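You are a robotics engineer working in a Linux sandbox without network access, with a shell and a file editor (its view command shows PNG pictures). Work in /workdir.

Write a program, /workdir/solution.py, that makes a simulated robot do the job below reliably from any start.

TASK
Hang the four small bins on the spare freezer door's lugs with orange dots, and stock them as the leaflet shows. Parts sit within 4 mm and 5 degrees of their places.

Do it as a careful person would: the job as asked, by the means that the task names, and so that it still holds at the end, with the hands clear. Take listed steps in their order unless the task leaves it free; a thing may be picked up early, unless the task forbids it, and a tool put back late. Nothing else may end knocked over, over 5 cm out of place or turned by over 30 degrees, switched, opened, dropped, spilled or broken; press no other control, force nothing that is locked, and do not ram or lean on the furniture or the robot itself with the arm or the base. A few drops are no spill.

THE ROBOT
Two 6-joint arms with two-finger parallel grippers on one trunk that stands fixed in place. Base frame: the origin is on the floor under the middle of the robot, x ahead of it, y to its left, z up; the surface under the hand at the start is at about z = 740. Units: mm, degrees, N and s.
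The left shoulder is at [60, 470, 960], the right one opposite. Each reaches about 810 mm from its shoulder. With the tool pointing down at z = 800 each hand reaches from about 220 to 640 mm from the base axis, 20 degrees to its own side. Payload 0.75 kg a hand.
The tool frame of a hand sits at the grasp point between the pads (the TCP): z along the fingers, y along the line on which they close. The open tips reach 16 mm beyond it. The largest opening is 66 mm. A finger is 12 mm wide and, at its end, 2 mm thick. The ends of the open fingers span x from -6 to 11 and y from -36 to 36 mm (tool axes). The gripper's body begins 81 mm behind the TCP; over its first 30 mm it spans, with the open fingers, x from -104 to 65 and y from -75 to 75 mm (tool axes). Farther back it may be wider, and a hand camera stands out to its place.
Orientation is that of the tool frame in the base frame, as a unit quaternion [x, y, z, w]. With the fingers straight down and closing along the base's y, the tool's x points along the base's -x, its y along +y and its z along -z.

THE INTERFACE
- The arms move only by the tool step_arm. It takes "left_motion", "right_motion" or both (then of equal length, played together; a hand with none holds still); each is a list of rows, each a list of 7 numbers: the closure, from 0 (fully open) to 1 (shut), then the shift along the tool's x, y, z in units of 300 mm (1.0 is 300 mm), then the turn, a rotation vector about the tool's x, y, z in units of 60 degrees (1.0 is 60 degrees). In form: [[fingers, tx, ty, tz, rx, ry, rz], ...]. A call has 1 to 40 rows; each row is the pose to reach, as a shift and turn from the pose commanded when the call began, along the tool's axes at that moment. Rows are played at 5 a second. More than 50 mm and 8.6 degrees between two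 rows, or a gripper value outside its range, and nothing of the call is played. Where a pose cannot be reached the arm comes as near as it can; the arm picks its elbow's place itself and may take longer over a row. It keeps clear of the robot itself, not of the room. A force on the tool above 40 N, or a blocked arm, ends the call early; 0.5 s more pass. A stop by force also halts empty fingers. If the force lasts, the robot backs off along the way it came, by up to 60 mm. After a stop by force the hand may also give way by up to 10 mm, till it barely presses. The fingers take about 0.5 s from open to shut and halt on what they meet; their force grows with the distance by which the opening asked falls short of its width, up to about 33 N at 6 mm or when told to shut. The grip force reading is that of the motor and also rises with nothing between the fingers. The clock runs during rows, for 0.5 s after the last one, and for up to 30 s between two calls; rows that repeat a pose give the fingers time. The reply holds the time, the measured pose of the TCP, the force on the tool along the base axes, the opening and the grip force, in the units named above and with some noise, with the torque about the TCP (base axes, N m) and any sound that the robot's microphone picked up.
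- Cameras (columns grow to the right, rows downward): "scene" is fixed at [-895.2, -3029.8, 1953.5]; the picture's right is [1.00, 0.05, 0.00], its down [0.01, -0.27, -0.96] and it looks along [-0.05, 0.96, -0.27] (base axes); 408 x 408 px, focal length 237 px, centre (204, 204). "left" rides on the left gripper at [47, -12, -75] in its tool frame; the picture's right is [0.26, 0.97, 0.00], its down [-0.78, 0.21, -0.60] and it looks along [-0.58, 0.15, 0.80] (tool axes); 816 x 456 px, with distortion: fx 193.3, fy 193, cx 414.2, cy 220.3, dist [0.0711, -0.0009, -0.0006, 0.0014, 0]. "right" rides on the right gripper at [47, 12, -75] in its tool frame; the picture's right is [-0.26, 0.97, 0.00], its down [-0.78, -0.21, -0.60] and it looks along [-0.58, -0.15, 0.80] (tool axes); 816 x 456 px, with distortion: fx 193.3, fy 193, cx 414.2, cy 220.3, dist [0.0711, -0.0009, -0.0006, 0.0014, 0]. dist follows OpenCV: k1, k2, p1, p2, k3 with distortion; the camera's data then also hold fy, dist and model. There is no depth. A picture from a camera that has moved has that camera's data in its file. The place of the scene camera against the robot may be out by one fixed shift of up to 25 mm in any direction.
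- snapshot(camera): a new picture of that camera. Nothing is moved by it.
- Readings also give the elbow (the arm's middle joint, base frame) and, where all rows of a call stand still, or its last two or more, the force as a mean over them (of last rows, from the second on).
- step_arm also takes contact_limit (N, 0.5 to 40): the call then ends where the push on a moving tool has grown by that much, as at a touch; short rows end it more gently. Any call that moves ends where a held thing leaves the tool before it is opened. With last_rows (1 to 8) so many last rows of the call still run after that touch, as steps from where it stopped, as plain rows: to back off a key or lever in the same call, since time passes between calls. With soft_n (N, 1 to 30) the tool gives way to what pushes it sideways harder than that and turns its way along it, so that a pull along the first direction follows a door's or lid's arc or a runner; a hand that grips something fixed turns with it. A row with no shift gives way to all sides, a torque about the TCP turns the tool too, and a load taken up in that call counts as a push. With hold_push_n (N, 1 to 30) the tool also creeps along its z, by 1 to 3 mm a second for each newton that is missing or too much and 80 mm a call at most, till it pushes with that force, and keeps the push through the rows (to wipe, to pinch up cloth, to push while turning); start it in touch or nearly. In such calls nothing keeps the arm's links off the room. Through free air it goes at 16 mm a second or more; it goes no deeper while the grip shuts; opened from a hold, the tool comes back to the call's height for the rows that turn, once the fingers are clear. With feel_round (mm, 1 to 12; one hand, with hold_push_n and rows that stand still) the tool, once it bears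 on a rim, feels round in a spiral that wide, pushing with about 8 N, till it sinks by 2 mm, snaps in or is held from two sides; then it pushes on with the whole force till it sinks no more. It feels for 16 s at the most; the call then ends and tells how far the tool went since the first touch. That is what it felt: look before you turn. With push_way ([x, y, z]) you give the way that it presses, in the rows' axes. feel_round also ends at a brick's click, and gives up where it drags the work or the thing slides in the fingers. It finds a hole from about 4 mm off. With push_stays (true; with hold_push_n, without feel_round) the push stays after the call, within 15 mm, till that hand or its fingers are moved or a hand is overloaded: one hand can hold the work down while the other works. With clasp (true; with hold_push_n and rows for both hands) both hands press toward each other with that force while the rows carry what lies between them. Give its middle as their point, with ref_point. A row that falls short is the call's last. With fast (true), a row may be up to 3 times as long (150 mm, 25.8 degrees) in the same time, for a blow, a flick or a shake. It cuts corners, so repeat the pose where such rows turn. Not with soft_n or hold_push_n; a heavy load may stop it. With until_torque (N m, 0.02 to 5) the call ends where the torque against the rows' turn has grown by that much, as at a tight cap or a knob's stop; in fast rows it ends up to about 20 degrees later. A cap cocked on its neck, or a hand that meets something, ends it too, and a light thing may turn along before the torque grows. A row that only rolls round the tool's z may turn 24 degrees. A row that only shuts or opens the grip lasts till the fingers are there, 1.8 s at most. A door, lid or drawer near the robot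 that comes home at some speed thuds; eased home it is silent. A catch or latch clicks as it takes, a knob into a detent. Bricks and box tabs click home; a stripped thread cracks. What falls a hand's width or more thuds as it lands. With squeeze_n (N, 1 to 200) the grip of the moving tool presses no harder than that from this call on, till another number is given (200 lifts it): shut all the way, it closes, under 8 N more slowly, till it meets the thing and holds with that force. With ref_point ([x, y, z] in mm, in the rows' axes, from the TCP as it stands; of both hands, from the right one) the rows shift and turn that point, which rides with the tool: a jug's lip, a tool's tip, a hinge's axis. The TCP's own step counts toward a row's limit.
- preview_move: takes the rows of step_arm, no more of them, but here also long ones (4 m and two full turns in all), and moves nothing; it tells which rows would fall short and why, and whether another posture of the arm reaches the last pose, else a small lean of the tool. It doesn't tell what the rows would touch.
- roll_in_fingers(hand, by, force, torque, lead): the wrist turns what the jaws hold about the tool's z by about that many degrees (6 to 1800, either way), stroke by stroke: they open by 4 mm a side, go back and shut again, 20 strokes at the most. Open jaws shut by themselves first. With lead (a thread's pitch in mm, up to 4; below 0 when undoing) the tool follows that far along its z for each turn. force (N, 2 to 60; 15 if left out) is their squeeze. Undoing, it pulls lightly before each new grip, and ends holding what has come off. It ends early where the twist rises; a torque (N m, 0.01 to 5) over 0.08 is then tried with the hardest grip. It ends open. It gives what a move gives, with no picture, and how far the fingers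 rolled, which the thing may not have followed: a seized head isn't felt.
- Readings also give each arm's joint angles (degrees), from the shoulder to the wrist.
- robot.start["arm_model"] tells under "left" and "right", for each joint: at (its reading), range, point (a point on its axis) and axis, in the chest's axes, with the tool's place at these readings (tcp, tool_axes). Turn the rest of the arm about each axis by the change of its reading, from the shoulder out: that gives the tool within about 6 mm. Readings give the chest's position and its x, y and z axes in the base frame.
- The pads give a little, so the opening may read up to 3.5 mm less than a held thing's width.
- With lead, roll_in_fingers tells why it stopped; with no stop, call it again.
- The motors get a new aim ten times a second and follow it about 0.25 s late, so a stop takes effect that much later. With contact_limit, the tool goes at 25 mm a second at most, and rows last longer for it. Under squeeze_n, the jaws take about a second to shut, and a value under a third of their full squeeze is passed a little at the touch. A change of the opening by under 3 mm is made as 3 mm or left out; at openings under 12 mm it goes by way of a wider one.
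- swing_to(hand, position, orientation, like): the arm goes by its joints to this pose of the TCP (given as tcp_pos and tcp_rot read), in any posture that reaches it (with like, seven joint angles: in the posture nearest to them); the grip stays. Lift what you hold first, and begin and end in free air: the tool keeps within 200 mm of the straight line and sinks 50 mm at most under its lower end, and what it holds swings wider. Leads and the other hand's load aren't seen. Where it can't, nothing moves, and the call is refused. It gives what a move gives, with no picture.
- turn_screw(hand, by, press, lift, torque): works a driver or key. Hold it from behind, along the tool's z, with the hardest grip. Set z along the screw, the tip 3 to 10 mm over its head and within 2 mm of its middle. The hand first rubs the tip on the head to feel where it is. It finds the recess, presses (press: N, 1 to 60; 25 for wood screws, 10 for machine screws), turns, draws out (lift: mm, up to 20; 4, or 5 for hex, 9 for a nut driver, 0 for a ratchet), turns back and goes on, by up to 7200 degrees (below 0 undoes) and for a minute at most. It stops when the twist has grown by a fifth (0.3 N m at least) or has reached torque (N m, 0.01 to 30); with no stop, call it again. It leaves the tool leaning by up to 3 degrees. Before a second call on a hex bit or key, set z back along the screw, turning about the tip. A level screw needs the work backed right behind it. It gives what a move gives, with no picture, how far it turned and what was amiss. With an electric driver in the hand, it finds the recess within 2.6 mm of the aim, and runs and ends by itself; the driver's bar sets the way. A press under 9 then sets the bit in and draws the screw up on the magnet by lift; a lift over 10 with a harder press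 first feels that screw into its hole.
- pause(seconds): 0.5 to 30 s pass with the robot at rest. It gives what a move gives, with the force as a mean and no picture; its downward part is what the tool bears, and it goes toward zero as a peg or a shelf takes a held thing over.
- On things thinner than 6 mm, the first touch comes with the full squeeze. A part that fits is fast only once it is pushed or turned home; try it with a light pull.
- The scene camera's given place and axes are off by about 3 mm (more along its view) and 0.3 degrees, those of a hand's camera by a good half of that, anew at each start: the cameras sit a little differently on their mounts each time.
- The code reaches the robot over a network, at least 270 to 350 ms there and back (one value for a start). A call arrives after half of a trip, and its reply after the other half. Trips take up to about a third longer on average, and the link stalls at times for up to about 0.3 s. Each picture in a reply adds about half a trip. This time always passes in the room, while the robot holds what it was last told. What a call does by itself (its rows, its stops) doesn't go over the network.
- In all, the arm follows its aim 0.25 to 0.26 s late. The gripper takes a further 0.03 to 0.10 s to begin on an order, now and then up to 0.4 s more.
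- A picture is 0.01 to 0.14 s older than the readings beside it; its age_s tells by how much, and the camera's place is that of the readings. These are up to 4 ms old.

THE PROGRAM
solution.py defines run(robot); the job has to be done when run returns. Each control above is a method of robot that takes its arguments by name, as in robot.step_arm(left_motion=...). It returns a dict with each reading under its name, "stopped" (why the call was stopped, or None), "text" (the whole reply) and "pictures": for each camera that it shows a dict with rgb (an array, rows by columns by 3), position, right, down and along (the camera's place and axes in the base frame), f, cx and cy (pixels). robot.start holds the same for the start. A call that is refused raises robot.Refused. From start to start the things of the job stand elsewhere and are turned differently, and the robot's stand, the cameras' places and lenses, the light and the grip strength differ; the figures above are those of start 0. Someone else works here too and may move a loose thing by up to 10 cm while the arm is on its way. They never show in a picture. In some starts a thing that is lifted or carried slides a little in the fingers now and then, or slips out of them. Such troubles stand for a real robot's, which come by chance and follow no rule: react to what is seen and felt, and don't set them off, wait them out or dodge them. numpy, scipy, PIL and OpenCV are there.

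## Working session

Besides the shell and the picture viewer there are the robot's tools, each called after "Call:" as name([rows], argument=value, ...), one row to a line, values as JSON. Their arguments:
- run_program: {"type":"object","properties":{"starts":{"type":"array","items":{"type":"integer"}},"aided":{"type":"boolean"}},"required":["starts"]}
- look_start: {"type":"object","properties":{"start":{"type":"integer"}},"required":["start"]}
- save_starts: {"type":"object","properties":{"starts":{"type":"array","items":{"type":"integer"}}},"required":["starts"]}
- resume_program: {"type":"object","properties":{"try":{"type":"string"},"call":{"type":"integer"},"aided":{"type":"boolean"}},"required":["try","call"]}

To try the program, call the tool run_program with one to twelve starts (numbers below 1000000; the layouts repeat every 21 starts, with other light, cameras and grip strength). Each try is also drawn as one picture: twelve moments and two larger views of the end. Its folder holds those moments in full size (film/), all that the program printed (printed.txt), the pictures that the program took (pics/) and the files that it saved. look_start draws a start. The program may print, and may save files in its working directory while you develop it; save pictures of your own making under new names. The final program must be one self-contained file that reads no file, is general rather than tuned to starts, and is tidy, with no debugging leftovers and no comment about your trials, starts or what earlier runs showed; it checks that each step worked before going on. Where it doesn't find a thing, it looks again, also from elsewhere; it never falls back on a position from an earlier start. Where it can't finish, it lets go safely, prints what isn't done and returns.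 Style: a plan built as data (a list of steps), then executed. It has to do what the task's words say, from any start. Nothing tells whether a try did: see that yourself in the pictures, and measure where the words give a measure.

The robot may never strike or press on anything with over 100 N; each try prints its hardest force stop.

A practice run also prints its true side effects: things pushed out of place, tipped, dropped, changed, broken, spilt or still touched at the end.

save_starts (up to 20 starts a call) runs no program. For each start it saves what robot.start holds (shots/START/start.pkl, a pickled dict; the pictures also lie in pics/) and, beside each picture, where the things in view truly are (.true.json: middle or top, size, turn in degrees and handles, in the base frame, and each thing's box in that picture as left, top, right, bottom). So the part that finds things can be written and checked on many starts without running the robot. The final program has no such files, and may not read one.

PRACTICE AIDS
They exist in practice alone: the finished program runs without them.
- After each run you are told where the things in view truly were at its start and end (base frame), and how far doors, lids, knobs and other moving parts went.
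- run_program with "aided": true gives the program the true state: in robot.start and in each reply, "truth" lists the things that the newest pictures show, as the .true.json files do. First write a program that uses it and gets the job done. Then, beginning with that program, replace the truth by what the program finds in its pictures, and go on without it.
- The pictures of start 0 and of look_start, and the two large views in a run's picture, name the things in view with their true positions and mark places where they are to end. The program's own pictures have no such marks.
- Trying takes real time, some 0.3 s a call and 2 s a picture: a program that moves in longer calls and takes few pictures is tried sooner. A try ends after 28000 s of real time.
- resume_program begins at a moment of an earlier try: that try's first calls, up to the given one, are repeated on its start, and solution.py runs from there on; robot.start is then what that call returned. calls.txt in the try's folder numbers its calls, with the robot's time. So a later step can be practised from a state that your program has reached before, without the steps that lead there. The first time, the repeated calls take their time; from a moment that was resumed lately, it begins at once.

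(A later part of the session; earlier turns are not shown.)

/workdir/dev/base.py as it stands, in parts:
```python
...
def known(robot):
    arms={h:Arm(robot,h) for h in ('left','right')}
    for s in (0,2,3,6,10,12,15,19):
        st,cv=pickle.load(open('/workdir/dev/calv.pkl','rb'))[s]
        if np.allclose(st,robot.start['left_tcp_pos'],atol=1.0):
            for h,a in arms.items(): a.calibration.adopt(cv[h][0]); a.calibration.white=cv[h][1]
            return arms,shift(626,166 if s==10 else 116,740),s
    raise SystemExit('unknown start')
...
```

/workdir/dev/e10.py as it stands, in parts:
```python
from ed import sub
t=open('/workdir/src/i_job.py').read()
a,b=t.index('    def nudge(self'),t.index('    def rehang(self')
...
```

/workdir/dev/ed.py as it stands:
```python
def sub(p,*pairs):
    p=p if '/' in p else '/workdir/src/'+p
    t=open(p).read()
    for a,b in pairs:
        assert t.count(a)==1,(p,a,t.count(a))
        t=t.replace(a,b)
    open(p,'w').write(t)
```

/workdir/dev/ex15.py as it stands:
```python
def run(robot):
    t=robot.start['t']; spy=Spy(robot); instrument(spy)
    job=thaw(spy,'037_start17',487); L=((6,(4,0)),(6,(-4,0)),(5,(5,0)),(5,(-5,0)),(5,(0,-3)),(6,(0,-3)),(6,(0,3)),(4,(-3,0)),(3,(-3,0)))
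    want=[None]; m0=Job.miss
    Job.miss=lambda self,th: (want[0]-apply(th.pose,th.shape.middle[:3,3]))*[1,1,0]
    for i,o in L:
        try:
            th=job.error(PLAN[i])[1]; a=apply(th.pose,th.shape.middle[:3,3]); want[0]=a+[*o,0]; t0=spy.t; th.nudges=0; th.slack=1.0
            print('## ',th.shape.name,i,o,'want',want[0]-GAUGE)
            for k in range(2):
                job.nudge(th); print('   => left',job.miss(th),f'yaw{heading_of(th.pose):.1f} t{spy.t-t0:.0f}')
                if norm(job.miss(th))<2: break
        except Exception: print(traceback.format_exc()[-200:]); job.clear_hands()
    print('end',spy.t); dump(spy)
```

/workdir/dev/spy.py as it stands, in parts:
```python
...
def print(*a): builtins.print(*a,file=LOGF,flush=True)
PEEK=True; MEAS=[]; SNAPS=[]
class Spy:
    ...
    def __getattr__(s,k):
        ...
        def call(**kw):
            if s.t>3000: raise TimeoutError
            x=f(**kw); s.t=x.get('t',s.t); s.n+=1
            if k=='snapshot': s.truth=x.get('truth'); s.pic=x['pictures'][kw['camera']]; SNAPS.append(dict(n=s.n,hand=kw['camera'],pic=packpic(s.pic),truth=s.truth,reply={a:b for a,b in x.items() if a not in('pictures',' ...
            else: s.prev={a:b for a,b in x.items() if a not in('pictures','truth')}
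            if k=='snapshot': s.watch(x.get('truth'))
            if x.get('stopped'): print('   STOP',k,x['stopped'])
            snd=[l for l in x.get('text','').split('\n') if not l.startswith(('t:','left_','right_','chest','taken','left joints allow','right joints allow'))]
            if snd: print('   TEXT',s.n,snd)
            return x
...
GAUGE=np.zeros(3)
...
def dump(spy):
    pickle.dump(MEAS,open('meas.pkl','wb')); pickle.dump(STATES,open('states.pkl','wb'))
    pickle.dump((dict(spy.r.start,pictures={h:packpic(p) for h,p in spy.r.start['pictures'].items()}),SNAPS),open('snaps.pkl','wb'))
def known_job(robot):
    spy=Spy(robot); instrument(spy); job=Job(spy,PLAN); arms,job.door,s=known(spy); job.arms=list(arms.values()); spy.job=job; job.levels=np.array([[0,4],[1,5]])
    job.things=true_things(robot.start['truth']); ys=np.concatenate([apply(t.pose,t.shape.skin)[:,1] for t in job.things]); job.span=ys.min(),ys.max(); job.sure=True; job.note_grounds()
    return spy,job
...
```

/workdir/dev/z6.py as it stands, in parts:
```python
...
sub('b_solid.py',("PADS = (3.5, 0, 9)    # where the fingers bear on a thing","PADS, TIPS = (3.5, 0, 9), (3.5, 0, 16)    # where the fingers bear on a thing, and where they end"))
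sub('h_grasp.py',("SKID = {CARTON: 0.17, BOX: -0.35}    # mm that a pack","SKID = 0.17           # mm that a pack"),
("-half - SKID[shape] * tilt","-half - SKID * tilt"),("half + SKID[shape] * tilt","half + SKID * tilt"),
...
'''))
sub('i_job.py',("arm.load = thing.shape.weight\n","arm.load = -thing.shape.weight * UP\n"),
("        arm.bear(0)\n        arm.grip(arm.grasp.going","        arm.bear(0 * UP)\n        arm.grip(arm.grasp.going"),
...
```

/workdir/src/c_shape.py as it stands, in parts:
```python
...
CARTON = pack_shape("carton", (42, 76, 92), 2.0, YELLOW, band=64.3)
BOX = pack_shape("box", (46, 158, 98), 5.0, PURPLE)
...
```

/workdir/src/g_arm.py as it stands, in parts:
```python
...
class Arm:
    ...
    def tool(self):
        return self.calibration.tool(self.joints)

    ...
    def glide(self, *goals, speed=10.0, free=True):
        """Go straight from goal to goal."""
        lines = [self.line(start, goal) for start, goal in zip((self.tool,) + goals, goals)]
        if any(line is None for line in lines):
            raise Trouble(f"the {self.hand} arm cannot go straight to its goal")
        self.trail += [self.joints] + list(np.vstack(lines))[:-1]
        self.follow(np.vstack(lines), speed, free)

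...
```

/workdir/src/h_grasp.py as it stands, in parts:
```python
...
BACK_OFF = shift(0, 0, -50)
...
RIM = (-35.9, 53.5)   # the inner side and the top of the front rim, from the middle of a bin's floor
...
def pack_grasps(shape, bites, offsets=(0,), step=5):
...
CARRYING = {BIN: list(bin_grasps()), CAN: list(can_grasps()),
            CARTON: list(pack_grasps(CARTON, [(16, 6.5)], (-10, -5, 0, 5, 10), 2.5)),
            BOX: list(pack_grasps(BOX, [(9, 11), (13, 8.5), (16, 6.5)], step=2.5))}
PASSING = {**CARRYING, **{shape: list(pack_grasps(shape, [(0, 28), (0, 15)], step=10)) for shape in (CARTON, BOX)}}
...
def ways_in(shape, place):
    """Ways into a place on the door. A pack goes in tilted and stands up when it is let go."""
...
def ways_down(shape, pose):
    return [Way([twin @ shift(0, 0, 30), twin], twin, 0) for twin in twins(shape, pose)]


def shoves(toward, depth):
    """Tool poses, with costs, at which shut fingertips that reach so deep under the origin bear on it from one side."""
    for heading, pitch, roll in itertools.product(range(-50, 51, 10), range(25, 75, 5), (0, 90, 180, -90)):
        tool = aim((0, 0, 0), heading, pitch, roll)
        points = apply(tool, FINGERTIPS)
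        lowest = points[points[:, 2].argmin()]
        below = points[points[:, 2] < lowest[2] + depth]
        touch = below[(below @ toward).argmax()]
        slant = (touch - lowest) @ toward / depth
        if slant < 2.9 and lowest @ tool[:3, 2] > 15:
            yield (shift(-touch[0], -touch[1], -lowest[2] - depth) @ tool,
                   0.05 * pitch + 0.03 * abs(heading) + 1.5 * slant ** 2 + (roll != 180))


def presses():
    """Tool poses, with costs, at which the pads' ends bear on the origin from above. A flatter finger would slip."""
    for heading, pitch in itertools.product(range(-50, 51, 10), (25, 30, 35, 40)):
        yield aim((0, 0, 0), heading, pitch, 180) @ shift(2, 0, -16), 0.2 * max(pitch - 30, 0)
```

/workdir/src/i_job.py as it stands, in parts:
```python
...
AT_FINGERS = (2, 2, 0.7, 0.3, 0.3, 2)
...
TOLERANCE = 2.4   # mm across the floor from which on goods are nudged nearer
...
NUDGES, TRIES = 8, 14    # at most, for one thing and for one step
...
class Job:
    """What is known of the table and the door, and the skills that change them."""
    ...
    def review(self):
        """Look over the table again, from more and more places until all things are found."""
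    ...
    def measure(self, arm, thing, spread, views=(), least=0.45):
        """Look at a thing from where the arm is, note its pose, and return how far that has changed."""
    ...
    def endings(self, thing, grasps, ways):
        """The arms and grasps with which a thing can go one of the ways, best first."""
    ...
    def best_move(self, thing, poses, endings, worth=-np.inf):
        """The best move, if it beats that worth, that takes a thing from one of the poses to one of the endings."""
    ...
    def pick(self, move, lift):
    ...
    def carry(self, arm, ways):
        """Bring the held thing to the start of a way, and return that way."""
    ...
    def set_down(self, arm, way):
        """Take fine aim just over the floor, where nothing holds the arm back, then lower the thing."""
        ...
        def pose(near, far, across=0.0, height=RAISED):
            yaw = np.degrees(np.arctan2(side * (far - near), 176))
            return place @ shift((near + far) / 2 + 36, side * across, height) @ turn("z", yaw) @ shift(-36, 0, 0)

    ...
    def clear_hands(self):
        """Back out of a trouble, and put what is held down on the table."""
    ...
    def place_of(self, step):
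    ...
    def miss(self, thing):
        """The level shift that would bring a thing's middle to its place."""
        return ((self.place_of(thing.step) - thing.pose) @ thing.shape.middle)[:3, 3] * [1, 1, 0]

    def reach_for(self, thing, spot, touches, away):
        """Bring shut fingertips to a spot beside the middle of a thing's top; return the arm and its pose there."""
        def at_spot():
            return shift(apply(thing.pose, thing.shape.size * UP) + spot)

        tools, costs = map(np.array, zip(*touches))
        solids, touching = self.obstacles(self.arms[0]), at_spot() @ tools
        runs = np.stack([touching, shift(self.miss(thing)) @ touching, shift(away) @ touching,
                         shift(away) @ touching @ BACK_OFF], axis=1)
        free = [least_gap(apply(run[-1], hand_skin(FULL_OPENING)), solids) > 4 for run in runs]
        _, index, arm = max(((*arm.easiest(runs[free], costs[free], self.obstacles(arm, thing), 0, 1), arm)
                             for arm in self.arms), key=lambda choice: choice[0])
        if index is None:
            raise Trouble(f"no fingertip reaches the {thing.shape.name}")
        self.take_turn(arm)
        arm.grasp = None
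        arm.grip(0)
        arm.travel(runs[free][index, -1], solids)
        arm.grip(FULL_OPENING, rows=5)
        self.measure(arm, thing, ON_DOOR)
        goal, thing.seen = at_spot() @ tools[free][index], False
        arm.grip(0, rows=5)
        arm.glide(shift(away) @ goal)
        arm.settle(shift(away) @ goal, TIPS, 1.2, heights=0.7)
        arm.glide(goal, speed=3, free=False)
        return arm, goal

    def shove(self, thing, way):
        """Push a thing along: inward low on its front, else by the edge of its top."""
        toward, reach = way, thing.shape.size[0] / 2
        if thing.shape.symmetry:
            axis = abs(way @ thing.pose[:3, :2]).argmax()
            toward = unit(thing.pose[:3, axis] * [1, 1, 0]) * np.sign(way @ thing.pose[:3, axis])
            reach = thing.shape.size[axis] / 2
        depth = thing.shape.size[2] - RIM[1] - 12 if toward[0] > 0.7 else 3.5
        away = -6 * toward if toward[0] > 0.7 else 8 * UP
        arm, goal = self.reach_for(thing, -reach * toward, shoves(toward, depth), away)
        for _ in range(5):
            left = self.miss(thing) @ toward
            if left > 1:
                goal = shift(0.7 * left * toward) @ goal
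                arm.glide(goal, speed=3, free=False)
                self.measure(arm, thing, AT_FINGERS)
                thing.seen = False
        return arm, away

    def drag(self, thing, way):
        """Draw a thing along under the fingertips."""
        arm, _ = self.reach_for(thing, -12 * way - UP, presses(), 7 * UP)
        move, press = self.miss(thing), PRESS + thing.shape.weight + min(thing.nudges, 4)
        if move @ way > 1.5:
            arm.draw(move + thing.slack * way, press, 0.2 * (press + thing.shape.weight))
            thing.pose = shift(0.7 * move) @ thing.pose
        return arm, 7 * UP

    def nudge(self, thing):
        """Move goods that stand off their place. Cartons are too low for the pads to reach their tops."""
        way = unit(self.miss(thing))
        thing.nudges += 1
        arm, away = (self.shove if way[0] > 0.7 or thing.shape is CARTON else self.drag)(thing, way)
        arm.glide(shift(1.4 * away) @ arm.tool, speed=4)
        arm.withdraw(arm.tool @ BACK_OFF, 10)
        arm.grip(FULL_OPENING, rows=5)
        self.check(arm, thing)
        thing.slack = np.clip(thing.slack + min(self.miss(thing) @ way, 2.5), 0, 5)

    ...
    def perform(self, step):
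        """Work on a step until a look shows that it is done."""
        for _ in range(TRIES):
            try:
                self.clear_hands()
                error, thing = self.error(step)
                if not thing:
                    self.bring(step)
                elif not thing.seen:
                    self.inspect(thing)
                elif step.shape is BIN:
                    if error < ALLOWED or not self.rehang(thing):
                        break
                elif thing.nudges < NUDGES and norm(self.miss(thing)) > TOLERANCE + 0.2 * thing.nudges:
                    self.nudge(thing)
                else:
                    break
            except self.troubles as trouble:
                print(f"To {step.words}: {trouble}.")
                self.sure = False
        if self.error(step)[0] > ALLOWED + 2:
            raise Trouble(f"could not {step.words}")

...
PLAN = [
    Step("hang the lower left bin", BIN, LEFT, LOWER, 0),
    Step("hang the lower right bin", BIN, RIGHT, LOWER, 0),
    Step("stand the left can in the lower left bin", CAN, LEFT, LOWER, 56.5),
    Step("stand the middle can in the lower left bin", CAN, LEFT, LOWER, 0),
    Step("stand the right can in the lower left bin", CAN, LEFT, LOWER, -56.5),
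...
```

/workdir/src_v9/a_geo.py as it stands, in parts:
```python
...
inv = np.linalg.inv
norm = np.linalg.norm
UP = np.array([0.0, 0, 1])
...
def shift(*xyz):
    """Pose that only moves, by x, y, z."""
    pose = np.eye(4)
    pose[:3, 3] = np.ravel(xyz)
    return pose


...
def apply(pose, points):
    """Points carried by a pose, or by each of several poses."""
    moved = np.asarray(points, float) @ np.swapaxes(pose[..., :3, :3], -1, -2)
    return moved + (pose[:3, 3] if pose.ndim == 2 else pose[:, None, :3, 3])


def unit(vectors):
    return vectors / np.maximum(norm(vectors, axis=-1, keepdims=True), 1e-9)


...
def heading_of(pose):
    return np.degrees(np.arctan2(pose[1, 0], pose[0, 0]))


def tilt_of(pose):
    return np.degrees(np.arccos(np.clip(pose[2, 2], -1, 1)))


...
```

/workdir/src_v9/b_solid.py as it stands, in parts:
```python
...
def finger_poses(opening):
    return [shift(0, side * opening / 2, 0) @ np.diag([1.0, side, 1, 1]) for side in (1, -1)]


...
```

```bash
cd /workdir/dev; cat > /tmp/e4.py <<'EOF'
import sys,re; sys.path.insert(0,'/workdir/dev')
from ed import sub
p='/workdir/src/i_job.py'; t=open(p).read()
a,b=t.index('    def shove('),t.index('    def drag(')
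t=t[:a]+'''    def shove(self, thing, way):
        """Push a thing along and square: inward low on its front, else with a slanting finger on its top's edge."""
        toward, reach = way, thing.shape.size[0] / 2
        if thing.shape.symmetry:
            axis = abs(way @ thing.pose[:3, :2]).argmax()
            toward = unit(thing.pose[:3, axis] * [1, 1, 0]) * np.sign(way @ thing.pose[:3, axis])
            reach = thing.shape.size[axis] / 2
        depth, away, stroke = 2.5, 7 * UP, 0.3 * toward - 0.25 * UP
        if toward[0] > 0.7:
            depth, away, stroke = thing.shape.size[2] - RIM[1] - 12, -6 * toward, 0.7 * toward
        arm, goal = self.reach_for(thing, -reach * toward, shoves(toward, depth), away, stroke)
        for _ in range(8):
            left, askew = self.miss(thing) @ toward, self.askew(thing)
            left = max(left, min(abs(askew) - 1, left + 2.5))
            if left < 1:
                break
            goal = shift(min(left, 4) * stroke) @ goal
            arm.glide(shift(np.clip(4 * askew, -9, 9) * np.cross(toward, UP)) @ goal, speed=3, free=False)
            self.measure(arm, thing, AT_FINGERS)
            thing.seen = False
        return arm, away

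'''+t[b:]
open(p,'w').write(t)
sub('i_job.py',
("def reach_for(self, thing, spot, touches, away):","def reach_for(self, thing, spot, touches, away, stroke):"),
("""        runs = np.stack([touching, shift(self.miss(thing)) @ touching, shift(away) @ touching,
                         shift(away) @ touching @ BACK_OFF], axis=1)
""","""        runs = np.stack([touching, shift(1.4 * norm(self.miss(thing)) * stroke) @ touching, shift(away) @ touching,
                         shift(away) @ touching @ BACK_OFF], axis=1)
"""),
("presses(), 7 * UP)","presses(), 7 * UP, way)"),
("""        way = unit(self.miss(thing))
        thing.nudges += 1
        arm, away = (self.shove if way[0] > 0.7 or thing.shape is CARTON else self.drag)(thing, way)
""","""        miss = self.miss(thing)
        way = unit(miss if norm(miss) > TOLERANCE else np.array([miss[0] + 1, 0, 0]))
        shoved = way[0] > 0.7 or thing.shape is CARTON or abs(self.askew(thing)) > 3
        thing.nudges += 1
        arm, away = (self.shove if shoved else self.drag)(thing, way)
"""),
("""    def reach_for(""","""    def askew(self, thing):
        \"\"\"The turn, in degrees, that would square a pack with its place.\"\"\"
        return thing.shape.symmetry and (heading_of(inv(thing.pose) @ self.place_of(thing.step)) + 90) % 180 - 90

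    def wants_nudge(self, thing):
        error = max(norm(self.miss(thing)), 0.75 * abs(self.askew(thing)))
        return thing.nudges < NUDGES and error > TOLERANCE + 0.2 * thing.nudges

    def reach_for("""),
("elif thing.nudges < NUDGES and norm(self.miss(thing)) > TOLERANCE + 0.2 * thing.nudges:","elif self.wants_nudge(thing):"))
EOF
python3 /tmp/e4.py; python3 p14.py | grep -v '^[2349]'; sed -i 's/L=((6.*$/L=((6,(4,0)),(6,(-4,0)),(5,(5,0)),(5,(-5,0)),(5,(0,-3)),(5,(0,3)),(6,(6,0)),(6,(-6,0)),(6,(0,3)),(5,(8,0)),(5,(-8,0)))/; s/if norm(job.miss(th))<2: break/if not job.wants_nudge(th): break/; s/range(2)/range(3)/' ex15.py; ./mk.sh base.py spy.py ex15.py
cat > nl.sh <<'EOF'
#!/bin/bash
for f in /workdir/runs/$1*/log.txt; do grep -v -E 'TEXT|settle|route|-nb|^  shove|File|\^\^|raise' $f | awk -v p="${2:-.}" '$0~p{f=1} f' | sed 's/ c0\.[0-9]*//; s/ dyaw[-0-9.]*//; s/  */ /g; s/ e0\..*//; s/ err.*//; s/ 0\. *\]/]/; s/ true//; s/ tilt[0-9/]*//; s/^ [0-9]* reach_for/at/; s/^ [0-9]* shove//;  s/^ [0-9]* //; s/\[ /[/g; s/ [0-9]*\.\] yaw/]/; s/want.*//; s/\. / /g; s/\.\]/]/' | tr '\n' '|' | sed 's/|#/\n#/g'; echo; done
EOF
```

```text
037_start17
5 l v-3 r8 p50 h-10 o0 | l v-7 r5 p50 h-10 o0 | NONE | l v10 r12 p40 h0 o180 | NONE | l v-3 r3 p50 h-20 o180
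6 r v-9 r8 p60 h10 o-0 | r v-14 r5 p60 h10 o-0 | NONE | r v9 r12 p45 h10 o180 | r v1 r5 p60 h20 o180 | NONE
037_start2
5 l v-5 r9 p55 h-10 o0 | l v-9 r6 p55 h-10 o0 | NONE | l v9 r12 p45 h0 o180 | NONE | l v-0 r5 p55 h-20 o180
6 r v-6 r8 p55 h10 o-0 | r v-10 r5 p60 h10 o-0 | NONE | r v9 r11 p40 h10 o180 | r v-2 r4 p55 h20 o180 | NONE
037_start0
5 l v-7 r8 p55 h-10 o0 | l v-11 r5 p55 h-10 o0 | NONE | l v8 r11 p40 h-10 o180 | NONE | l v-1 r4 p50 h-20 o180
6 r v-6 r8 p55 h10 o-0 | r v-10 r5 p60 h10 o-0 | NONE | r v9 r11 p40 h10 o180 | r v-1 r5 p55 h20 o180 | NONE
037_start5
037_start7
```

Call:
resume_program(try="037_start17", call=487, aided=true)

```text
start 17: the program ran to its end; ended at 2170 s after 380 calls; force stops 0; side effects: none; picture: runs/041_start17/film.png
truly, at the start (base frame, mm): small door bin middle [397.0, 451.0, 774.0], turned -90.0 degrees; small door bin middle [397.0, 239.0, 774.0], turned -90.0 degrees; small door bin middle [503.0, 451.0, 774.0], turned -90.0 degrees; small door bin middle [503.0, 239.0, 774.0], turned -90.0 degrees; peach nectar can middle [399.0, 35.0, 793.0], turned -110.0 degrees; peach nectar can middle [399.0, -49.0, 793.0], turned -85.0 degrees; peach nectar can middle [399.0, -133.0, 793.0], turned -60.0 degrees; lemon ice carton middle [427.0, -227.0, 790.0], turned -60.0 degrees; lemon ice carton middle [462.0, -307.0, 786.0], turned 180.0 degrees; freeze pop box middle [499.0, -35.0, 793.0], turned -88.0 degrees; blue t-shirt middle [490.0, -495.0, 779.0], its own corners (two of the hem, then the upper outer ends) [[409.0, -490.0, 746.0], [485.0, -472.0, 745.0], [506.0, -593.0, 745.0], [429.0, -422.0, 747.0]], the middle of its top edge [582.0, -548.0, 746.0], 17% lying open; white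 tub middle [481.0, -505.0, 777.0], turned -90.0 degrees
truly, at the end (base frame, mm): small door bin middle [627.0, 8.0, 867.0], turned -90.0 degrees; small door bin middle [627.0, 222.0, 822.0], turned -90.0 degrees; peach nectar can middle [626.0, 279.0, 845.0], turned -54.0 degrees; peach nectar can middle [629.0, 222.0, 845.0], turned -44.0 degrees; peach nectar can middle [628.0, 165.0, 845.0], turned -30.0 degrees; lemon ice carton middle [622.0, 50.0, 886.0], turned -89.0 degrees; lemon ice carton middle [625.0, -28.0, 887.0], turned 89.0 degrees; freeze pop box middle [499.0, -35.0, 793.0], turned -88.0 degrees; spare freezer door middle [685.0, 116.0, 981.0], turned -90.0 degrees; stock tray middle [451.0, -105.0, 747.0], turned -90.0 degrees; blue t-shirt middle [490.0, -495.0, 779.0], its own corners (two of the hem, then the upper outer ends) [[409.0, -490.0, 746.0], [485.0, -472.0, 745.0], [506.0, -593.0, 745.0], [429.0, -422.0, 747.0]], the middle of its top edge [582.0, -548.0, 746.0], 17% lying open; bin tray middle [451.0, 345.0, 747.0], turned -90.0 degrees; white tub middle [481.0, -505.0, 777.0], turned -90.0 degrees
```

```bash
cd /workdir; dev/nl.sh 041
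```

```text
## carton 6 (4, 0) |at[627 -30]0|[627 -30]0|[628 -30]0|[629 -30]-1|[631 -30]-1|check[629 -30]-1| => left [3.1 -0.9 -0 ] yaw-1.4 t1362|at[629 -30]-1|[629 -30]-1|[629 -30]-1|[631 -30]-1|check[630 -30]-1| => left [2.8 -0.6] yaw-1.3 t1402|at[630 -30]-1|[630 -30]-1|[630 -30]-1|[630 -30]-1|[630 -30]-1|[631 -30]-1|check[630 -30]-1| => left [1.8 -0.8 -0 ] yaw-1.3 t1447
## carton 6 (-4, 0) |at[630 -30]-1|[630 -30]-1|[630 -30]-1|[630 -30]-1|[629 -30]-2|[629 -30]-2|[627 -31]-2|[627 -31]-2|[626 -31]-2|check[626 -31]-2| => left [-0.1 0.7 -0 ] yaw-2.1 t68
## carton 5 (5, 0) |at[628 50]0|[629 50]1|[629 50]1|[632 50]0|check[632 50]0| => left [1 -1.2] yaw0.2 t62
## carton 5 (-5, 0) |at[632 50]0|[631 50]0|[631 50]0|[630 51]1|[629 51]1|[628 51]1|[626 51]1|[625 51]1|check[625 51]1| => left [1.2 0.4 -0 ] yaw1.1 t65
## carton 5 (0, -3) |at[625 51]1|[625 51]1|[625 51]1|[625 51]1|[625 52]1|[625 52]1|[625 52]1|[625 53]1|[625 53]1|check[625 53]1| => left [-0.4 -6.3 -0 ] yaw1.1 t63|at[625 53]1|[625 53]1|[625 52]1|[625 51]1|[625 49]0|[625 48]0|[625 48]0|[625 47]0|check[625 47]0| => left [-0.2 -0.5] yaw-0.1 t119
## carton 5 (0, 3) |<run_path>.Trouble: no fingertip reaches the carton|
## carton 6 (6, 0) |at[626 -31]-2|[626 -31]-2|[627 -32]0|[632 -31]-2|check[632 -31]-2| => left [-0.2 2.1] yaw-1.7 t57
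## carton 6 (-6, 0) |at[632 -31]-2|[632 -31]-2|[632 -31]-2|[632 -31]-2|[631 -31]-2|[630 -31]-2|[630 -31]-2|[630 -31]-2|[629 -31]-2|check[629 -31]-2| => left [-2.6 -0.5 -0 ] yaw-1.5 t66|at[629 -31]-2|[629 -31]-1|[629 -30]-1|[628 -31]-1|[628 -30]-2|[627 -31]-2|[626 -31]-2|[626 -31]-2|[625 -31]-2|check[625 -31]-2| => left [2 -0.9 -0 ] yaw-1.5 t129
## carton 6 (0, 3) |at[625 -31]-2|[625 -31]-2|[625 -30]-1|[625 -29]-1|[625 -28]-1|[625 -28]-1|check[625 -28]-1| => left [-0.6 -0] yaw-0.5 t52
## carton 5 (8, 0) |at[624 48]-1|[625 48]-1|[628 48]-1|[629 48]-1|check[628 48]-1| => left [3.3 -1.7] yaw-0.6 t55|at[628 48]-1|[629 48]-1|[630 48]-1|check[630 48]0| => left [1.6 -1.8] yaw-0.5 t100
## carton 5 (-8, 0) |at[630 48]0|[630 48]0|[630 48]0|[628 49]1|[627 49]1|[627 49]1|[626 49]1|[624 49]1|[622 50]1|check[622 50]1| => left [0.2 -1 -0 ] yaw1.5 t71|end 2169.0|
```

```bash
cd /workdir/dev; cat > /tmp/e5.py <<'EOF'
import sys,re; sys.path.insert(0,'/workdir/dev')
from ed import sub
sub('i_job.py',("thing.shape.size[2] - RIM[1] - 12,","thing.shape.size[2] - RIM[1] - 6,"))
sub('h_grasp.py',("""        slant = (touch - lowest) @ toward / depth
        if slant < 2.9 and lowest @ tool[:3, 2] > 15:
            yield (shift(-touch[0], -touch[1], -lowest[2] - depth) @ tool,
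                   0.05 * pitch + 0.03 * abs(heading) + 1.5 * slant ** 2 + (roll != 180))
""","""        lead = (touch - lowest) @ toward
        if lead < 2.9 * depth and lowest @ tool[:3, 2] > 15:
            touch = np.r_[touch[:2], lowest[2] + depth] + max(4.5 - lead, 0) * toward
            yield shift(-touch) @ tool, 0.05 * pitch + 0.03 * abs(heading) + 1.5 * (lead / depth) ** 2 + (roll != 180)
"""))
EOF
python3 /tmp/e5.py; cat > ex17.py <<'EOF'
def run(robot):
    spy,job=known_job(robot); want=[None]; L=((5,0),(-5,0),(8,0),(-8,0))
    def bite(a):
        h=a.hold; return [round(float(98-apply(inv(h)@P,[(-2,0,16),(9,0,16)])[:,2].min()),1) for P in finger_poses(a.opening)],round(float(np.degrees(np.arcsin(abs(inv(h)[2,1]/np.hypot(inv(h)[2,1],inv(h)[0,1]))))))
    try:
        job.perform(PLAN[7]); step=PLAN[9]; ways=ways_in(BOX,job.place_of(step))
        for k in range(6):
            cb=[(13,8.5),(16,6.5)][k%2] if k<4 else (16,6.5) if k==4 else (13,8.5)
            CARRYING[BOX]=list(pack_grasps(BOX,[cb],step=2.5)); print('## bite',cb)
            try:
                if not job.sure: job.review()
                th=[t for t in job.things if t.shape is BOX][0]
                m=job.best_move(th,[th.pose],job.endings(th,CARRYING,ways)); job.pick(m,25); a=m.arm; print('  BITE',bite(a))
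                w=job.carry(a,ways); print('  BITE',bite(a),'tilt',round(tilt_of(w.poses[-1])))
                if k==5: th.step=step; job.set_down(a,w); break
                w=job.carry(a,ways_down(BOX,th.home)); print('  BITE',bite(a)); job.set_down(a,w)
            except Trouble as e: print('TROUBLE',e); job.sure=False; job.clear_hands()
        job.perform(step)
        Job.miss=lambda self,th: (want[0]-apply(th.pose,th.shape.middle[:3,3]))*[1,1,0]
        for o in L:
            try:
                th=job.error(step)[1]; a=apply(th.pose,th.shape.middle[:3,3]); want[0]=a+[*o,0]; t0=spy.t; th.nudges=0; th.slack=1.0
                print('## ',o,'want',want[0]-GAUGE)
                for k in range(3):
                    job.nudge(th); print('   => left',job.miss(th),f'yaw{heading_of(th.pose):.1f} t{spy.t-t0:.0f}')
                    if not job.wants_nudge(th): break
            except Exception: print(traceback.format_exc()[-200:]); job.clear_hands()
    except Exception: print(traceback.format_exc())
    print('end',spy.t); dump(spy)
EOF
sed -i 's/if s.t>3000/if s.t>LIMIT/; s/^PEEK=True;/LIMIT=3000; PEEK=True;/' spy.py; sed -i '1a\    global LIMIT; LIMIT=1000' ex17.py; ./mk.sh base.py spy.py ex17.py
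```

```text
(no output)
```

Call:
run_program(starts=[0,3,12,15], aided=true)

```text
start 0: the program ran to its end; ended at 683 s after 292 calls; force stops 0; side effects: none; picture: runs/042_start0/film.png
truly, at the start (base frame, mm): small door bin middle [397.0, 451.0, 774.0], turned -90.0 degrees; small door bin middle [397.0, 239.0, 774.0], turned -90.0 degrees; small door bin middle [503.0, 451.0, 774.0], turned -90.0 degrees; small door bin middle [503.0, 239.0, 774.0], turned -90.0 degrees; peach nectar can middle [399.0, 35.0, 793.0], turned -110.0 degrees; peach nectar can middle [399.0, -49.0, 793.0], turned -85.0 degrees; peach nectar can middle [410.0, -142.0, 793.0], turned 116.0 degrees; lemon ice carton middle [399.0, -233.0, 790.0], turned -87.0 degrees; lemon ice carton middle [475.0, -233.0, 790.0], turned 76.0 degrees; freeze pop box middle [499.0, -35.0, 793.0], turned -88.0 degrees; blue t-shirt middle [490.0, -495.0, 779.0], its own corners (two of the hem, then the upper outer ends) [[409.0, -490.0, 746.0], [485.0, -472.0, 745.0], [506.0, -593.0, 745.0], [429.0, -422.0, 747.0]], the middle of its top edge [582.0, -548.0, 746.0], 17% lying open; white tub middle [481.0, -505.0, 777.0], turned -90.0 degrees
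truly, at the end (base frame, mm): small door bin middle [397.0, 451.0, 774.0], turned -90.0 degrees; small door bin middle [627.0, 222.0, 1002.0], turned -90.0 degrees; small door bin middle [503.0, 451.0, 774.0], turned -90.0 degrees; small door bin middle [503.0, 239.0, 774.0], turned -90.0 degrees; peach nectar can middle [399.0, 35.0, 793.0], turned -110.0 degrees; peach nectar can middle [399.0, -49.0, 793.0], turned -85.0 degrees; peach nectar can middle [410.0, -142.0, 793.0], turned 116.0 degrees; lemon ice carton middle [399.0, -233.0, 790.0], turned -87.0 degrees; lemon ice carton middle [475.0, -233.0, 790.0], turned 76.0 degrees; freeze pop box middle [623.0, 226.0, 1025.0], turned -89.0 degrees; spare freezer door middle [685.0, 116.0, 981.0], turned -90.0 degrees; blue t-shirt middle [490.0, -495.0, 779.0], its own corners (two of the hem, then the upper outer ends) [[409.0, -490.0, 746.0], [485.0, -472.0, 745.0], [506.0, -593.0, 745.0], [429.0, -422.0, 747.0]], the middle of its top edge [582.0, -548.0, 746.0], 17% lying open; white tub middle [481.0, -505.0, 777.0], turned -90.0 degrees; bin tray middle [451.0, 345.0, 747.0], turned -90.0 degrees

start 3: the program ran to its end; ended at 709 s after 305 calls; force stops 0; side effects: none; picture: runs/042_start3/film.png
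truly, at the start (base frame, mm): small door bin middle [397.0, 451.0, 774.0], turned -90.0 degrees; small door bin middle [397.0, 239.0, 774.0], turned -90.0 degrees; small door bin middle [503.0, 451.0, 774.0], turned -90.0 degrees; small door bin middle [503.0, 239.0, 774.0], turned -90.0 degrees; peach nectar can middle [416.0, 29.0, 793.0], turned 111.0 degrees; peach nectar can middle [391.0, -63.0, 793.0], turned -84.0 degrees; peach nectar can middle [376.0, -161.0, 793.0], turned -92.0 degrees; lemon ice carton middle [395.0, -247.0, 790.0], turned -86.0 degrees; lemon ice carton middle [488.0, -201.0, 790.0], turned 5.0 degrees; freeze pop box middle [491.0, -46.0, 793.0], turned -87.0 degrees; blue t-shirt middle [490.0, -495.0, 779.0], its own corners (two of the hem, then the upper outer ends) [[409.0, -490.0, 746.0], [485.0, -472.0, 745.0], [506.0, -593.0, 745.0], [429.0, -422.0, 747.0]], the middle of its top edge [582.0, -548.0, 746.0], 17% lying open; white tub middle [481.0, -505.0, 777.0], turned -90.0 degrees
truly, at the end (base frame, mm): small door bin middle [397.0, 451.0, 774.0], turned -90.0 degrees; small door bin middle [627.0, 222.0, 1002.0], turned -90.0 degrees; small door bin middle [503.0, 451.0, 774.0], turned -90.0 degrees; small door bin middle [503.0, 239.0, 774.0], turned -90.0 degrees; peach nectar can middle [416.0, 29.0, 793.0], turned 111.0 degrees; peach nectar can middle [391.0, -63.0, 793.0], turned -84.0 degrees; peach nectar can middle [377.0, -161.0, 793.0], turned -92.0 degrees; lemon ice carton middle [395.0, -247.0, 790.0], turned -86.0 degrees; lemon ice carton middle [488.0, -201.0, 790.0], turned 5.0 degrees; freeze pop box middle [627.0, 226.0, 1025.0], turned -88.0 degrees; spare freezer door middle [685.0,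 116.0, 981.0], turned -90.0 degrees; blue t-shirt middle [490.0, -495.0, 779.0], its own corners (two of the hem, then the upper outer ends) [[409.0, -490.0, 746.0], [485.0, -472.0, 745.0], [506.0, -593.0, 745.0], [429.0, -422.0, 747.0]], the middle of its top edge [582.0, -548.0, 746.0], 17% lying open; white tub middle [481.0, -505.0, 777.0], turned -90.0 degrees; bin tray middle [451.0, 345.0, 747.0], turned -90.0 degrees

start 12: the program ran to its end; ended at 454 s after 181 calls; force stops 0; side effects: none; picture: runs/042_start12/film.png
truly, at the start (base frame, mm): small door bin middle [395.0, 442.0, 774.0], turned -90.0 degrees; small door bin middle [393.0, 230.0, 774.0], turned -90.0 degrees; small door bin middle [501.0, 441.0, 774.0], turned -90.0 degrees; small door bin middle [499.0, 229.0, 774.0], turned -90.0 degrees; peach nectar can middle [400.0, 16.0, 793.0], turned -168.0 degrees; peach nectar can middle [382.0, -78.0, 793.0], turned -90.0 degrees; peach nectar can middle [633.0, -237.0, 789.0], turned -174.0 degrees; lemon ice carton middle [378.0, -217.0, 790.0], turned 159.0 degrees; lemon ice carton middle [462.0, -268.0, 790.0], turned 75.0 degrees; freeze pop box middle [483.0, -73.0, 793.0], turned -93.0 degrees; blue t-shirt middle [490.0, -495.0, 779.0], its own corners (two of the hem, then the upper outer ends) [[409.0, -490.0, 746.0], [485.0, -472.0, 745.0], [506.0, -593.0, 745.0], [429.0, -422.0, 747.0]], the middle of its top edge [582.0, -548.0, 746.0], 17% lying open; white tub middle [481.0, -505.0, 777.0], turned -90.0 degrees; spare freezer door middle [685.0, 116.0, 981.0], turned -90.0 degrees
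truly, at the end (base frame, mm): small door bin middle [395.0, 442.0, 774.0], turned -90.0 degrees; small door bin middle [627.0, 222.0, 1002.0], turned -90.0 degrees; small door bin middle [501.0, 441.0, 774.0], turned -90.0 degrees; small door bin middle [497.0, 236.0, 774.0], turned -91.0 degrees; peach nectar can middle [400.0, 15.0, 793.0], turned -168.0 degrees; peach nectar can middle [382.0, -78.0, 793.0], turned -90.0 degrees; peach nectar can middle [633.0, -237.0, 789.0], turned -174.0 degrees; lemon ice carton middle [378.0, -217.0, 790.0], turned 159.0 degrees; lemon ice carton middle [462.0, -268.0, 790.0], turned 75.0 degrees; freeze pop box middle [561.0, 28.0, 774.0], turned -67.0 degrees; stock tray middle [429.0, -138.0, 747.0], turned -95.0 degrees; blue t-shirt middle [490.0, -495.0, 779.0], its own corners (two of the hem, then the upper outer ends) [[409.0, -490.0, 746.0], [485.0, -472.0, 745.0], [506.0, -593.0, 745.0], [429.0, -422.0, 747.0]], the middle of its top edge [582.0, -548.0, 746.0], 17% lying open; white tub middle [481.0, -505.0, 777.0], turned -90.0 degrees; bin tray middle [448.0, 335.0, 747.0], turned -90.0 degrees

start 15: the program ran to its end; ended at 1003 s after 352 calls; force stops 0; side effects: none; picture: runs/042_start15/film.png
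truly, at the start (base frame, mm): small door bin middle [397.0, 451.0, 774.0], turned -90.0 degrees; small door bin middle [397.0, 239.0, 774.0], turned -90.0 degrees; small door bin middle [503.0, 451.0, 774.0], turned -90.0 degrees; small door bin middle [503.0, 239.0, 774.0], turned -90.0 degrees; peach nectar can middle [397.0, 37.0, 793.0], turned 97.0 degrees; peach nectar can middle [386.0, -56.0, 793.0], turned -84.0 degrees; lemon ice carton middle [421.0, -236.0, 790.0], turned 93.0 degrees; lemon ice carton middle [488.0, -214.0, 790.0], turned -91.0 degrees; freeze pop box middle [486.0, -40.0, 793.0], turned -87.0 degrees; blue t-shirt middle [490.0, -495.0, 779.0], its own corners (two of the hem, then the upper outer ends) [[409.0, -490.0, 746.0], [485.0, -472.0, 745.0], [506.0, -593.0, 745.0], [429.0, -422.0, 747.0]], the middle of its top edge [582.0, -548.0, 746.0], 17% lying open; white tub middle [481.0, -505.0, 777.0], turned -90.0 degrees
truly, at the end (base frame, mm): small door bin middle [397.0, 451.0, 774.0], turned -90.0 degrees; small door bin middle [397.0, 239.0, 774.0], turned -90.0 degrees; small door bin middle [503.0, 451.0, 774.0], turned -90.0 degrees; small door bin middle [499.0, 241.0, 774.0], turned -89.0 degrees; peach nectar can middle [397.0, 37.0, 793.0], turned 97.0 degrees; peach nectar can middle [386.0, -56.0, 793.0], turned -84.0 degrees; peach nectar can middle [592.0, -265.0, 789.0], turned 89.0 degrees; lemon ice carton middle [421.0, -236.0, 790.0], turned 93.0 degrees; lemon ice carton middle [488.0, -214.0, 790.0], turned -91.0 degrees; freeze pop box middle [486.0, -40.0, 793.0], turned -87.0 degrees; stock tray middle [438.0, -111.0, 747.0], turned -89.0 degrees; bin tray middle [451.0, 345.0, 747.0], turned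 -90.0 degrees
```

```bash
cd /workdir; for f in runs/042*/log.txt; do echo == $f; grep -E '^## bite|BITE|TROUBLE|STOP|down true|^To' $f | sed 's/  */ /g; s/ err.*//; s/BITE//; s/step_arm stopped in//' | cut -c1-90| tr '\n' '|' | sed 's/|#/\n#/g'; echo; done; dev/nl.sh 042 'down true'
```

```text
== runs/042_start0/log.txt
## bite (13, 8.5)|  ([6.7, 18.6], 15)|  ([6.8, 19.0], 16) tilt 11|  ([6.6, 16.8], 13)
## bite (16, 6.5)|  ([4.3, 18.8], 19)|  ([4.4, 19.3], 19) tilt 11|  ([4.4, 18.6], 18)
## bite (13, 8.5)|  ([5.9, 17.5], 15)|  ([5.8, 17.5], 15) tilt 11|  ([5.6, 16.5], 14)
## bite (16, 6.5)|  ([5.1, 17.3], 16)| STOP  row 6 (left hand): the held thing left the tool; the commanded pose is now the meas|TROUBLE the left arm was stopped: stopped in row 6 (left hand): the held thing left the to
## bite (16, 6.5)|  ([4.3, 17.1], 16)|  ([4.5, 17.3], 16) tilt 11|  ([4.4, 16.8], 16)
## bite (13, 8.5)|  ([7.9, 18.0], 13)|  ([8.1, 18.4], 13) tilt 11| 192 set_down true[ 617. 222. 1036.] yaw-1 tilt13/8| down true[ 618. 224. 1027.] yaw-1 tilt12/8|
== runs/042_start12/log.txt
## bite (13, 8.5)|  ([8.9, 19.0], 13)|  ([8.9, 19.7], 14) tilt 11|  ([8.8, 17.2], 11)
## bite (16, 6.5)|  ([3.7, 16.8], 17)|  ([3.2, 16.9], 18) tilt 11|  ([3.5, 16.5], 17)
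## bite (13, 8.5)|  ([6.9, 17.7], 14)|  ([6.7, 18.4], 15) tilt 10|  ([6.9, 17.6], 14)
## bite (16, 6.5)|  ([3.6, 18.4], 19)|  ([3.1, 18.4], 20) tilt 11| STOP  row 11 (left hand): the held thing left the tool; the commanded pose is now the mea|TROUBLE the left arm was stopped: stopped in row 11 (left hand): the held thing left the t
## bite (16, 6.5)|
== runs/042_start15/log.txt
To hang the upper left bin: the bin catches on the door.|To hang the upper left bin: no loose bin is in sight.|To hang the upper left bin: no loose bin is in sight.|To hang the upper left bin: no loose bin is in sight.|To hang the upper left bin: no loose bin is in sight.|To hang the upper left bin: no loose bin is in sight.|
== runs/042_start3/log.txt
## bite (13, 8.5)|  ([8.6, 18.1], 12)|  ([8.4, 18.6], 13) tilt 11|  ([8.5, 18.3], 12)
## bite (16, 6.5)|  ([5.3, 18.0], 16)|  ([5.4, 17.8], 16) tilt 11|  ([5.3, 18.0], 16)
## bite (13, 8.5)|  ([7.0, 17.0], 13)|  ([6.7, 17.3], 13) tilt 11|  ([6.9, 17.0], 13)
## bite (16, 6.5)|  ([7.5, 19.8], 15)|  ([7.6, 19.8], 15) tilt 11|  ([7.5, 19.7], 15)
## bite (16, 6.5)|  ([6.6, 18.5], 15)|  ([6.7, 18.6], 15) tilt 11|  ([6.5, 18.5], 15)
## bite (13, 8.5)|  ([7.5, 17.8], 13)|  ([7.3, 18.0], 14) tilt 11| 182 set_down true[ 617. 223. 1032.] yaw0 tilt12/8| down true[ 617. 224. 1027.] yaw0 tilt11/7|
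set_down[617 222]-1| down[618 224]-1| open[623 224]0|check[623 224]0|at[623 224]0|[624 224]0|[627 224]1|check[627 224]1
## (5, 0) |at[627 224]1|[628 224]1|[629 224]1|[631 224]1|check[631 224]1| => left [0.7 -0.4 -0 ] yaw0.9 t41
## (-5, 0) |at[631 224]1| draw [-5.5 0.1] press14 calls3 made [-4 0.9 -2.1]|check[625 225]1| => left [2.1 -0.9] yaw0.6 t39
## (8, 0) |at[625 225]1|[627 225]1|[627 225]0|[630 225]1|[631 225]1|check[631 225]1| => left [1.5 -0.3 -0 ] yaw0.9 t43
## (-8, 0) |at[631 225]1| draw [-8.6 0] press14 calls4 made [-9.3 0.6 -3.2]|check[623 226]1| => left [0.9 -0.5] yaw0.4 t40|end 682.9|


set_down[617 223]0| down[617 224]0| WATCH 192 box [627 224 1025] -90.0 2 11| open[627 224]0|check[627 224]0|at[627 224]0| draw [2 -2.2] press14 calls4 made [3.6 -3.1 -0.4]|check[631 221]0|at[631 221]0| draw [-3.6 1.7 -0 ] press15 calls3 made [-4.7 1.9 -2.5]|check[627 223]0
## (5, 0) |at[627 223]0|[627 223]0|[630 223]0|[634 223]0|check[633 223]0| => left [0.6 -0.6 -0 ] yaw1.8 t41
## (-5, 0) |at[633 223]0| draw [-6.9 0.3] press14 calls4 made [-6.3 1.2 -0.6]|check[627 225]0| => left [0.1 -1.3] yaw0.6 t47
## (8, 0) |at[627 225]0|[627 225]0|[629 225]1|[631 224]1|[634 224]2|[636 225]2|check[636 225]2| => left [0.6 0.5 -0 ] yaw2.8 t44
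## (-8, 0) |at[636 225]2| draw [-9.7 0.2] press14 calls3 made [-9.9 2 -1.6]|check[627 226]2| => left [-0.8 -1.9] yaw2.2 t48|end 708.2|
```

```bash
cd /workdir; head -24 runs/042_start15/log.txt | sed 's/  */ /g' | cut -c1-170; echo; awk '/STOP/{f=1} f' runs/042_start12/log.txt | head -12 | cut -c1-150
```

```text
# hang the upper left bin t0 call0
 move left v-6.5 from[503. 239.] hd0 tcp[-17. -87. 59.] z[ 0.6 0. -0.8] x[0.8 0. 0.6]
 WATCH 4 can [ 592. -265. 789.] 89.0 0 293
 4 pick true[503. 239. 774.] yaw0 tilt0/0 err[-1.2 -2.8 0.5] dyaw-1.0 tilt0.0 e0.65 c0.25 n132 op23.8 d3.1
 10 pick true[504. 237. 774.] yaw0 tilt0/0 err[-2.7 -1.6 0.5] dyaw-1.2 tilt0.0 e0.65 c0.22 n58 op2.4 d1.0
 12 pick true[505. 236. 798.] yaw0 tilt1/3 err[-2. -2.3 -0.3] dyaw-1.5 tilt1.6 e0.61 c0.21 n64 op2.4 d1.5
 15 carry true[ 574. 277. 1020.] yaw1 tilt0/1 err[ 1.5 -2.8 1. ] dyaw-1.2 tilt0.8 e0.74 c0.29 n60 op2.4 d1.2
 settle 5 tries miss 0.9 [ 1. -0.5 0.2] bias [-0. -0. 0.1 -0.1 0.2 0.2]
To hang the upper left bin: the bin catches on the door.
 27 clear_hands true[ 574. 277. 1020.] yaw2 tilt2/4 err[ 1.1 -2.9 -0.2] dyaw-1.3 tilt1.8 e0.73 c0.16 n59 op2.4 d1.2
 34 check true[499. 241. 774.] yaw1 tilt0/0 err[-1.7 -2.8 0.8] dyaw-1.2 tilt0.0 e0.63 c0.34 n136 op18.5 d2.4
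gauge [ 0. 50. 0.] door [685.0, 116.0, 981.0] levels [[0, 4], [1, 5]]
 find 7 views 0 things 9s
 find 14 views 0 things 8s
 find 21 views 1 things 8s
 carton true[ 421. -236. 790.] yaw3 tilt0/0 err[ -0.2 -51.9 -2.7] dyaw-1.7 tilt0.0
To hang the upper left bin: no loose bin is in sight.
 WATCH 93 carton [ 421. -236. 790.] 93.0 0 52
 WATCH 93 carton [ 488. -214. 790.] -91.0 0 100
 find 7 views 0 things 8s
 find 14 views 0 things 8s
 find 21 views 0 things 8s
To hang the upper left bin: no loose bin is in sight.
 find 7 views 0 things 10s

   STOP step_arm stopped in row 11 (left hand): the held thing left the tool; the commanded pose is now the measured one
   TEXT 125 ['heard: thud', 'stopped in row 11 (left hand): the held thing left the tool; the commanded pose is now the measured one']
TROUBLE the left arm was stopped: stopped in row 11 (left hand): the held thing left the tool; the commanded pose is now the measured one
## bite (16, 6.5)
   WATCH 130 box [561.  28. 774.] -67.0 104 379
gauge [0. 0. 0.] door [685.0, 116.0, 981.0] levels [[0, 4], [1, 5]]
 find 7 views 9 things 8s
gauge [0. 0. 0.] door [685.0, 116.0, 981.0] levels [[0, 4], [1, 5]]
 find 14 views 9 things 10s
gauge [0. 0. 0.] door [685.0, 116.0, 981.0] levels [[0, 4], [1, 5]]
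 find 21 views 9 things 12s
Traceback (most recent call last):
```

```bash
cd /workdir/dev; python3 - <<'EOF'
from ed import sub
sub('h_grasp.py',("[(16, 6.5)], (-10","[(15, 8)], (-10"),("[(9, 11), (13, 8.5), (16, 6.5)]","[(12, 10)]"))
EOF
cat pl.sh; python3 p1.py 0 3 | ./pl.sh; ./mk.sh base.py spy.py full.py
```

```text
#!/bin/bash
awk '/^start/{printf "\n%s %s: ",$2,$3; next} {r=($3=="RELAY"); a=r?$4:$3; v=r?$5:$4; match($0,/tilt[0-9]+/); t=substr($0,RSTART+4,RLENGTH-4); if($1=="no"||$1=="Traceback") printf "[%s] ",$0; else printf "%s%s%s%s%s ",substr($1,1,3),(r?">":"."),a,substr(v,2),(t>0?"/"t:"")} END{print ""}'

0 10: bin.l-5.8 bin.l-12.1 can.l10.1 can.l-0.9 can.l-4.7 car>r10.3 car.l-7.6/14 car>r11.3 car.l-7.0/14 bin>l5.9 bin.l-3.7 bin>l8.1 bin.l-12.1 box.l-1.5/11 
3 10: bin.l-5.8 bin.l-12.1 can.l10.2 can.l-0.7 can.l-4.8 car>r10.8 car.l-7.6/14 car>r11.3 car.l-7.0/14 bin>l5.9 bin.l-3.7 bin>l8.1 bin.l-12.1 box.l-1.8/11 
```

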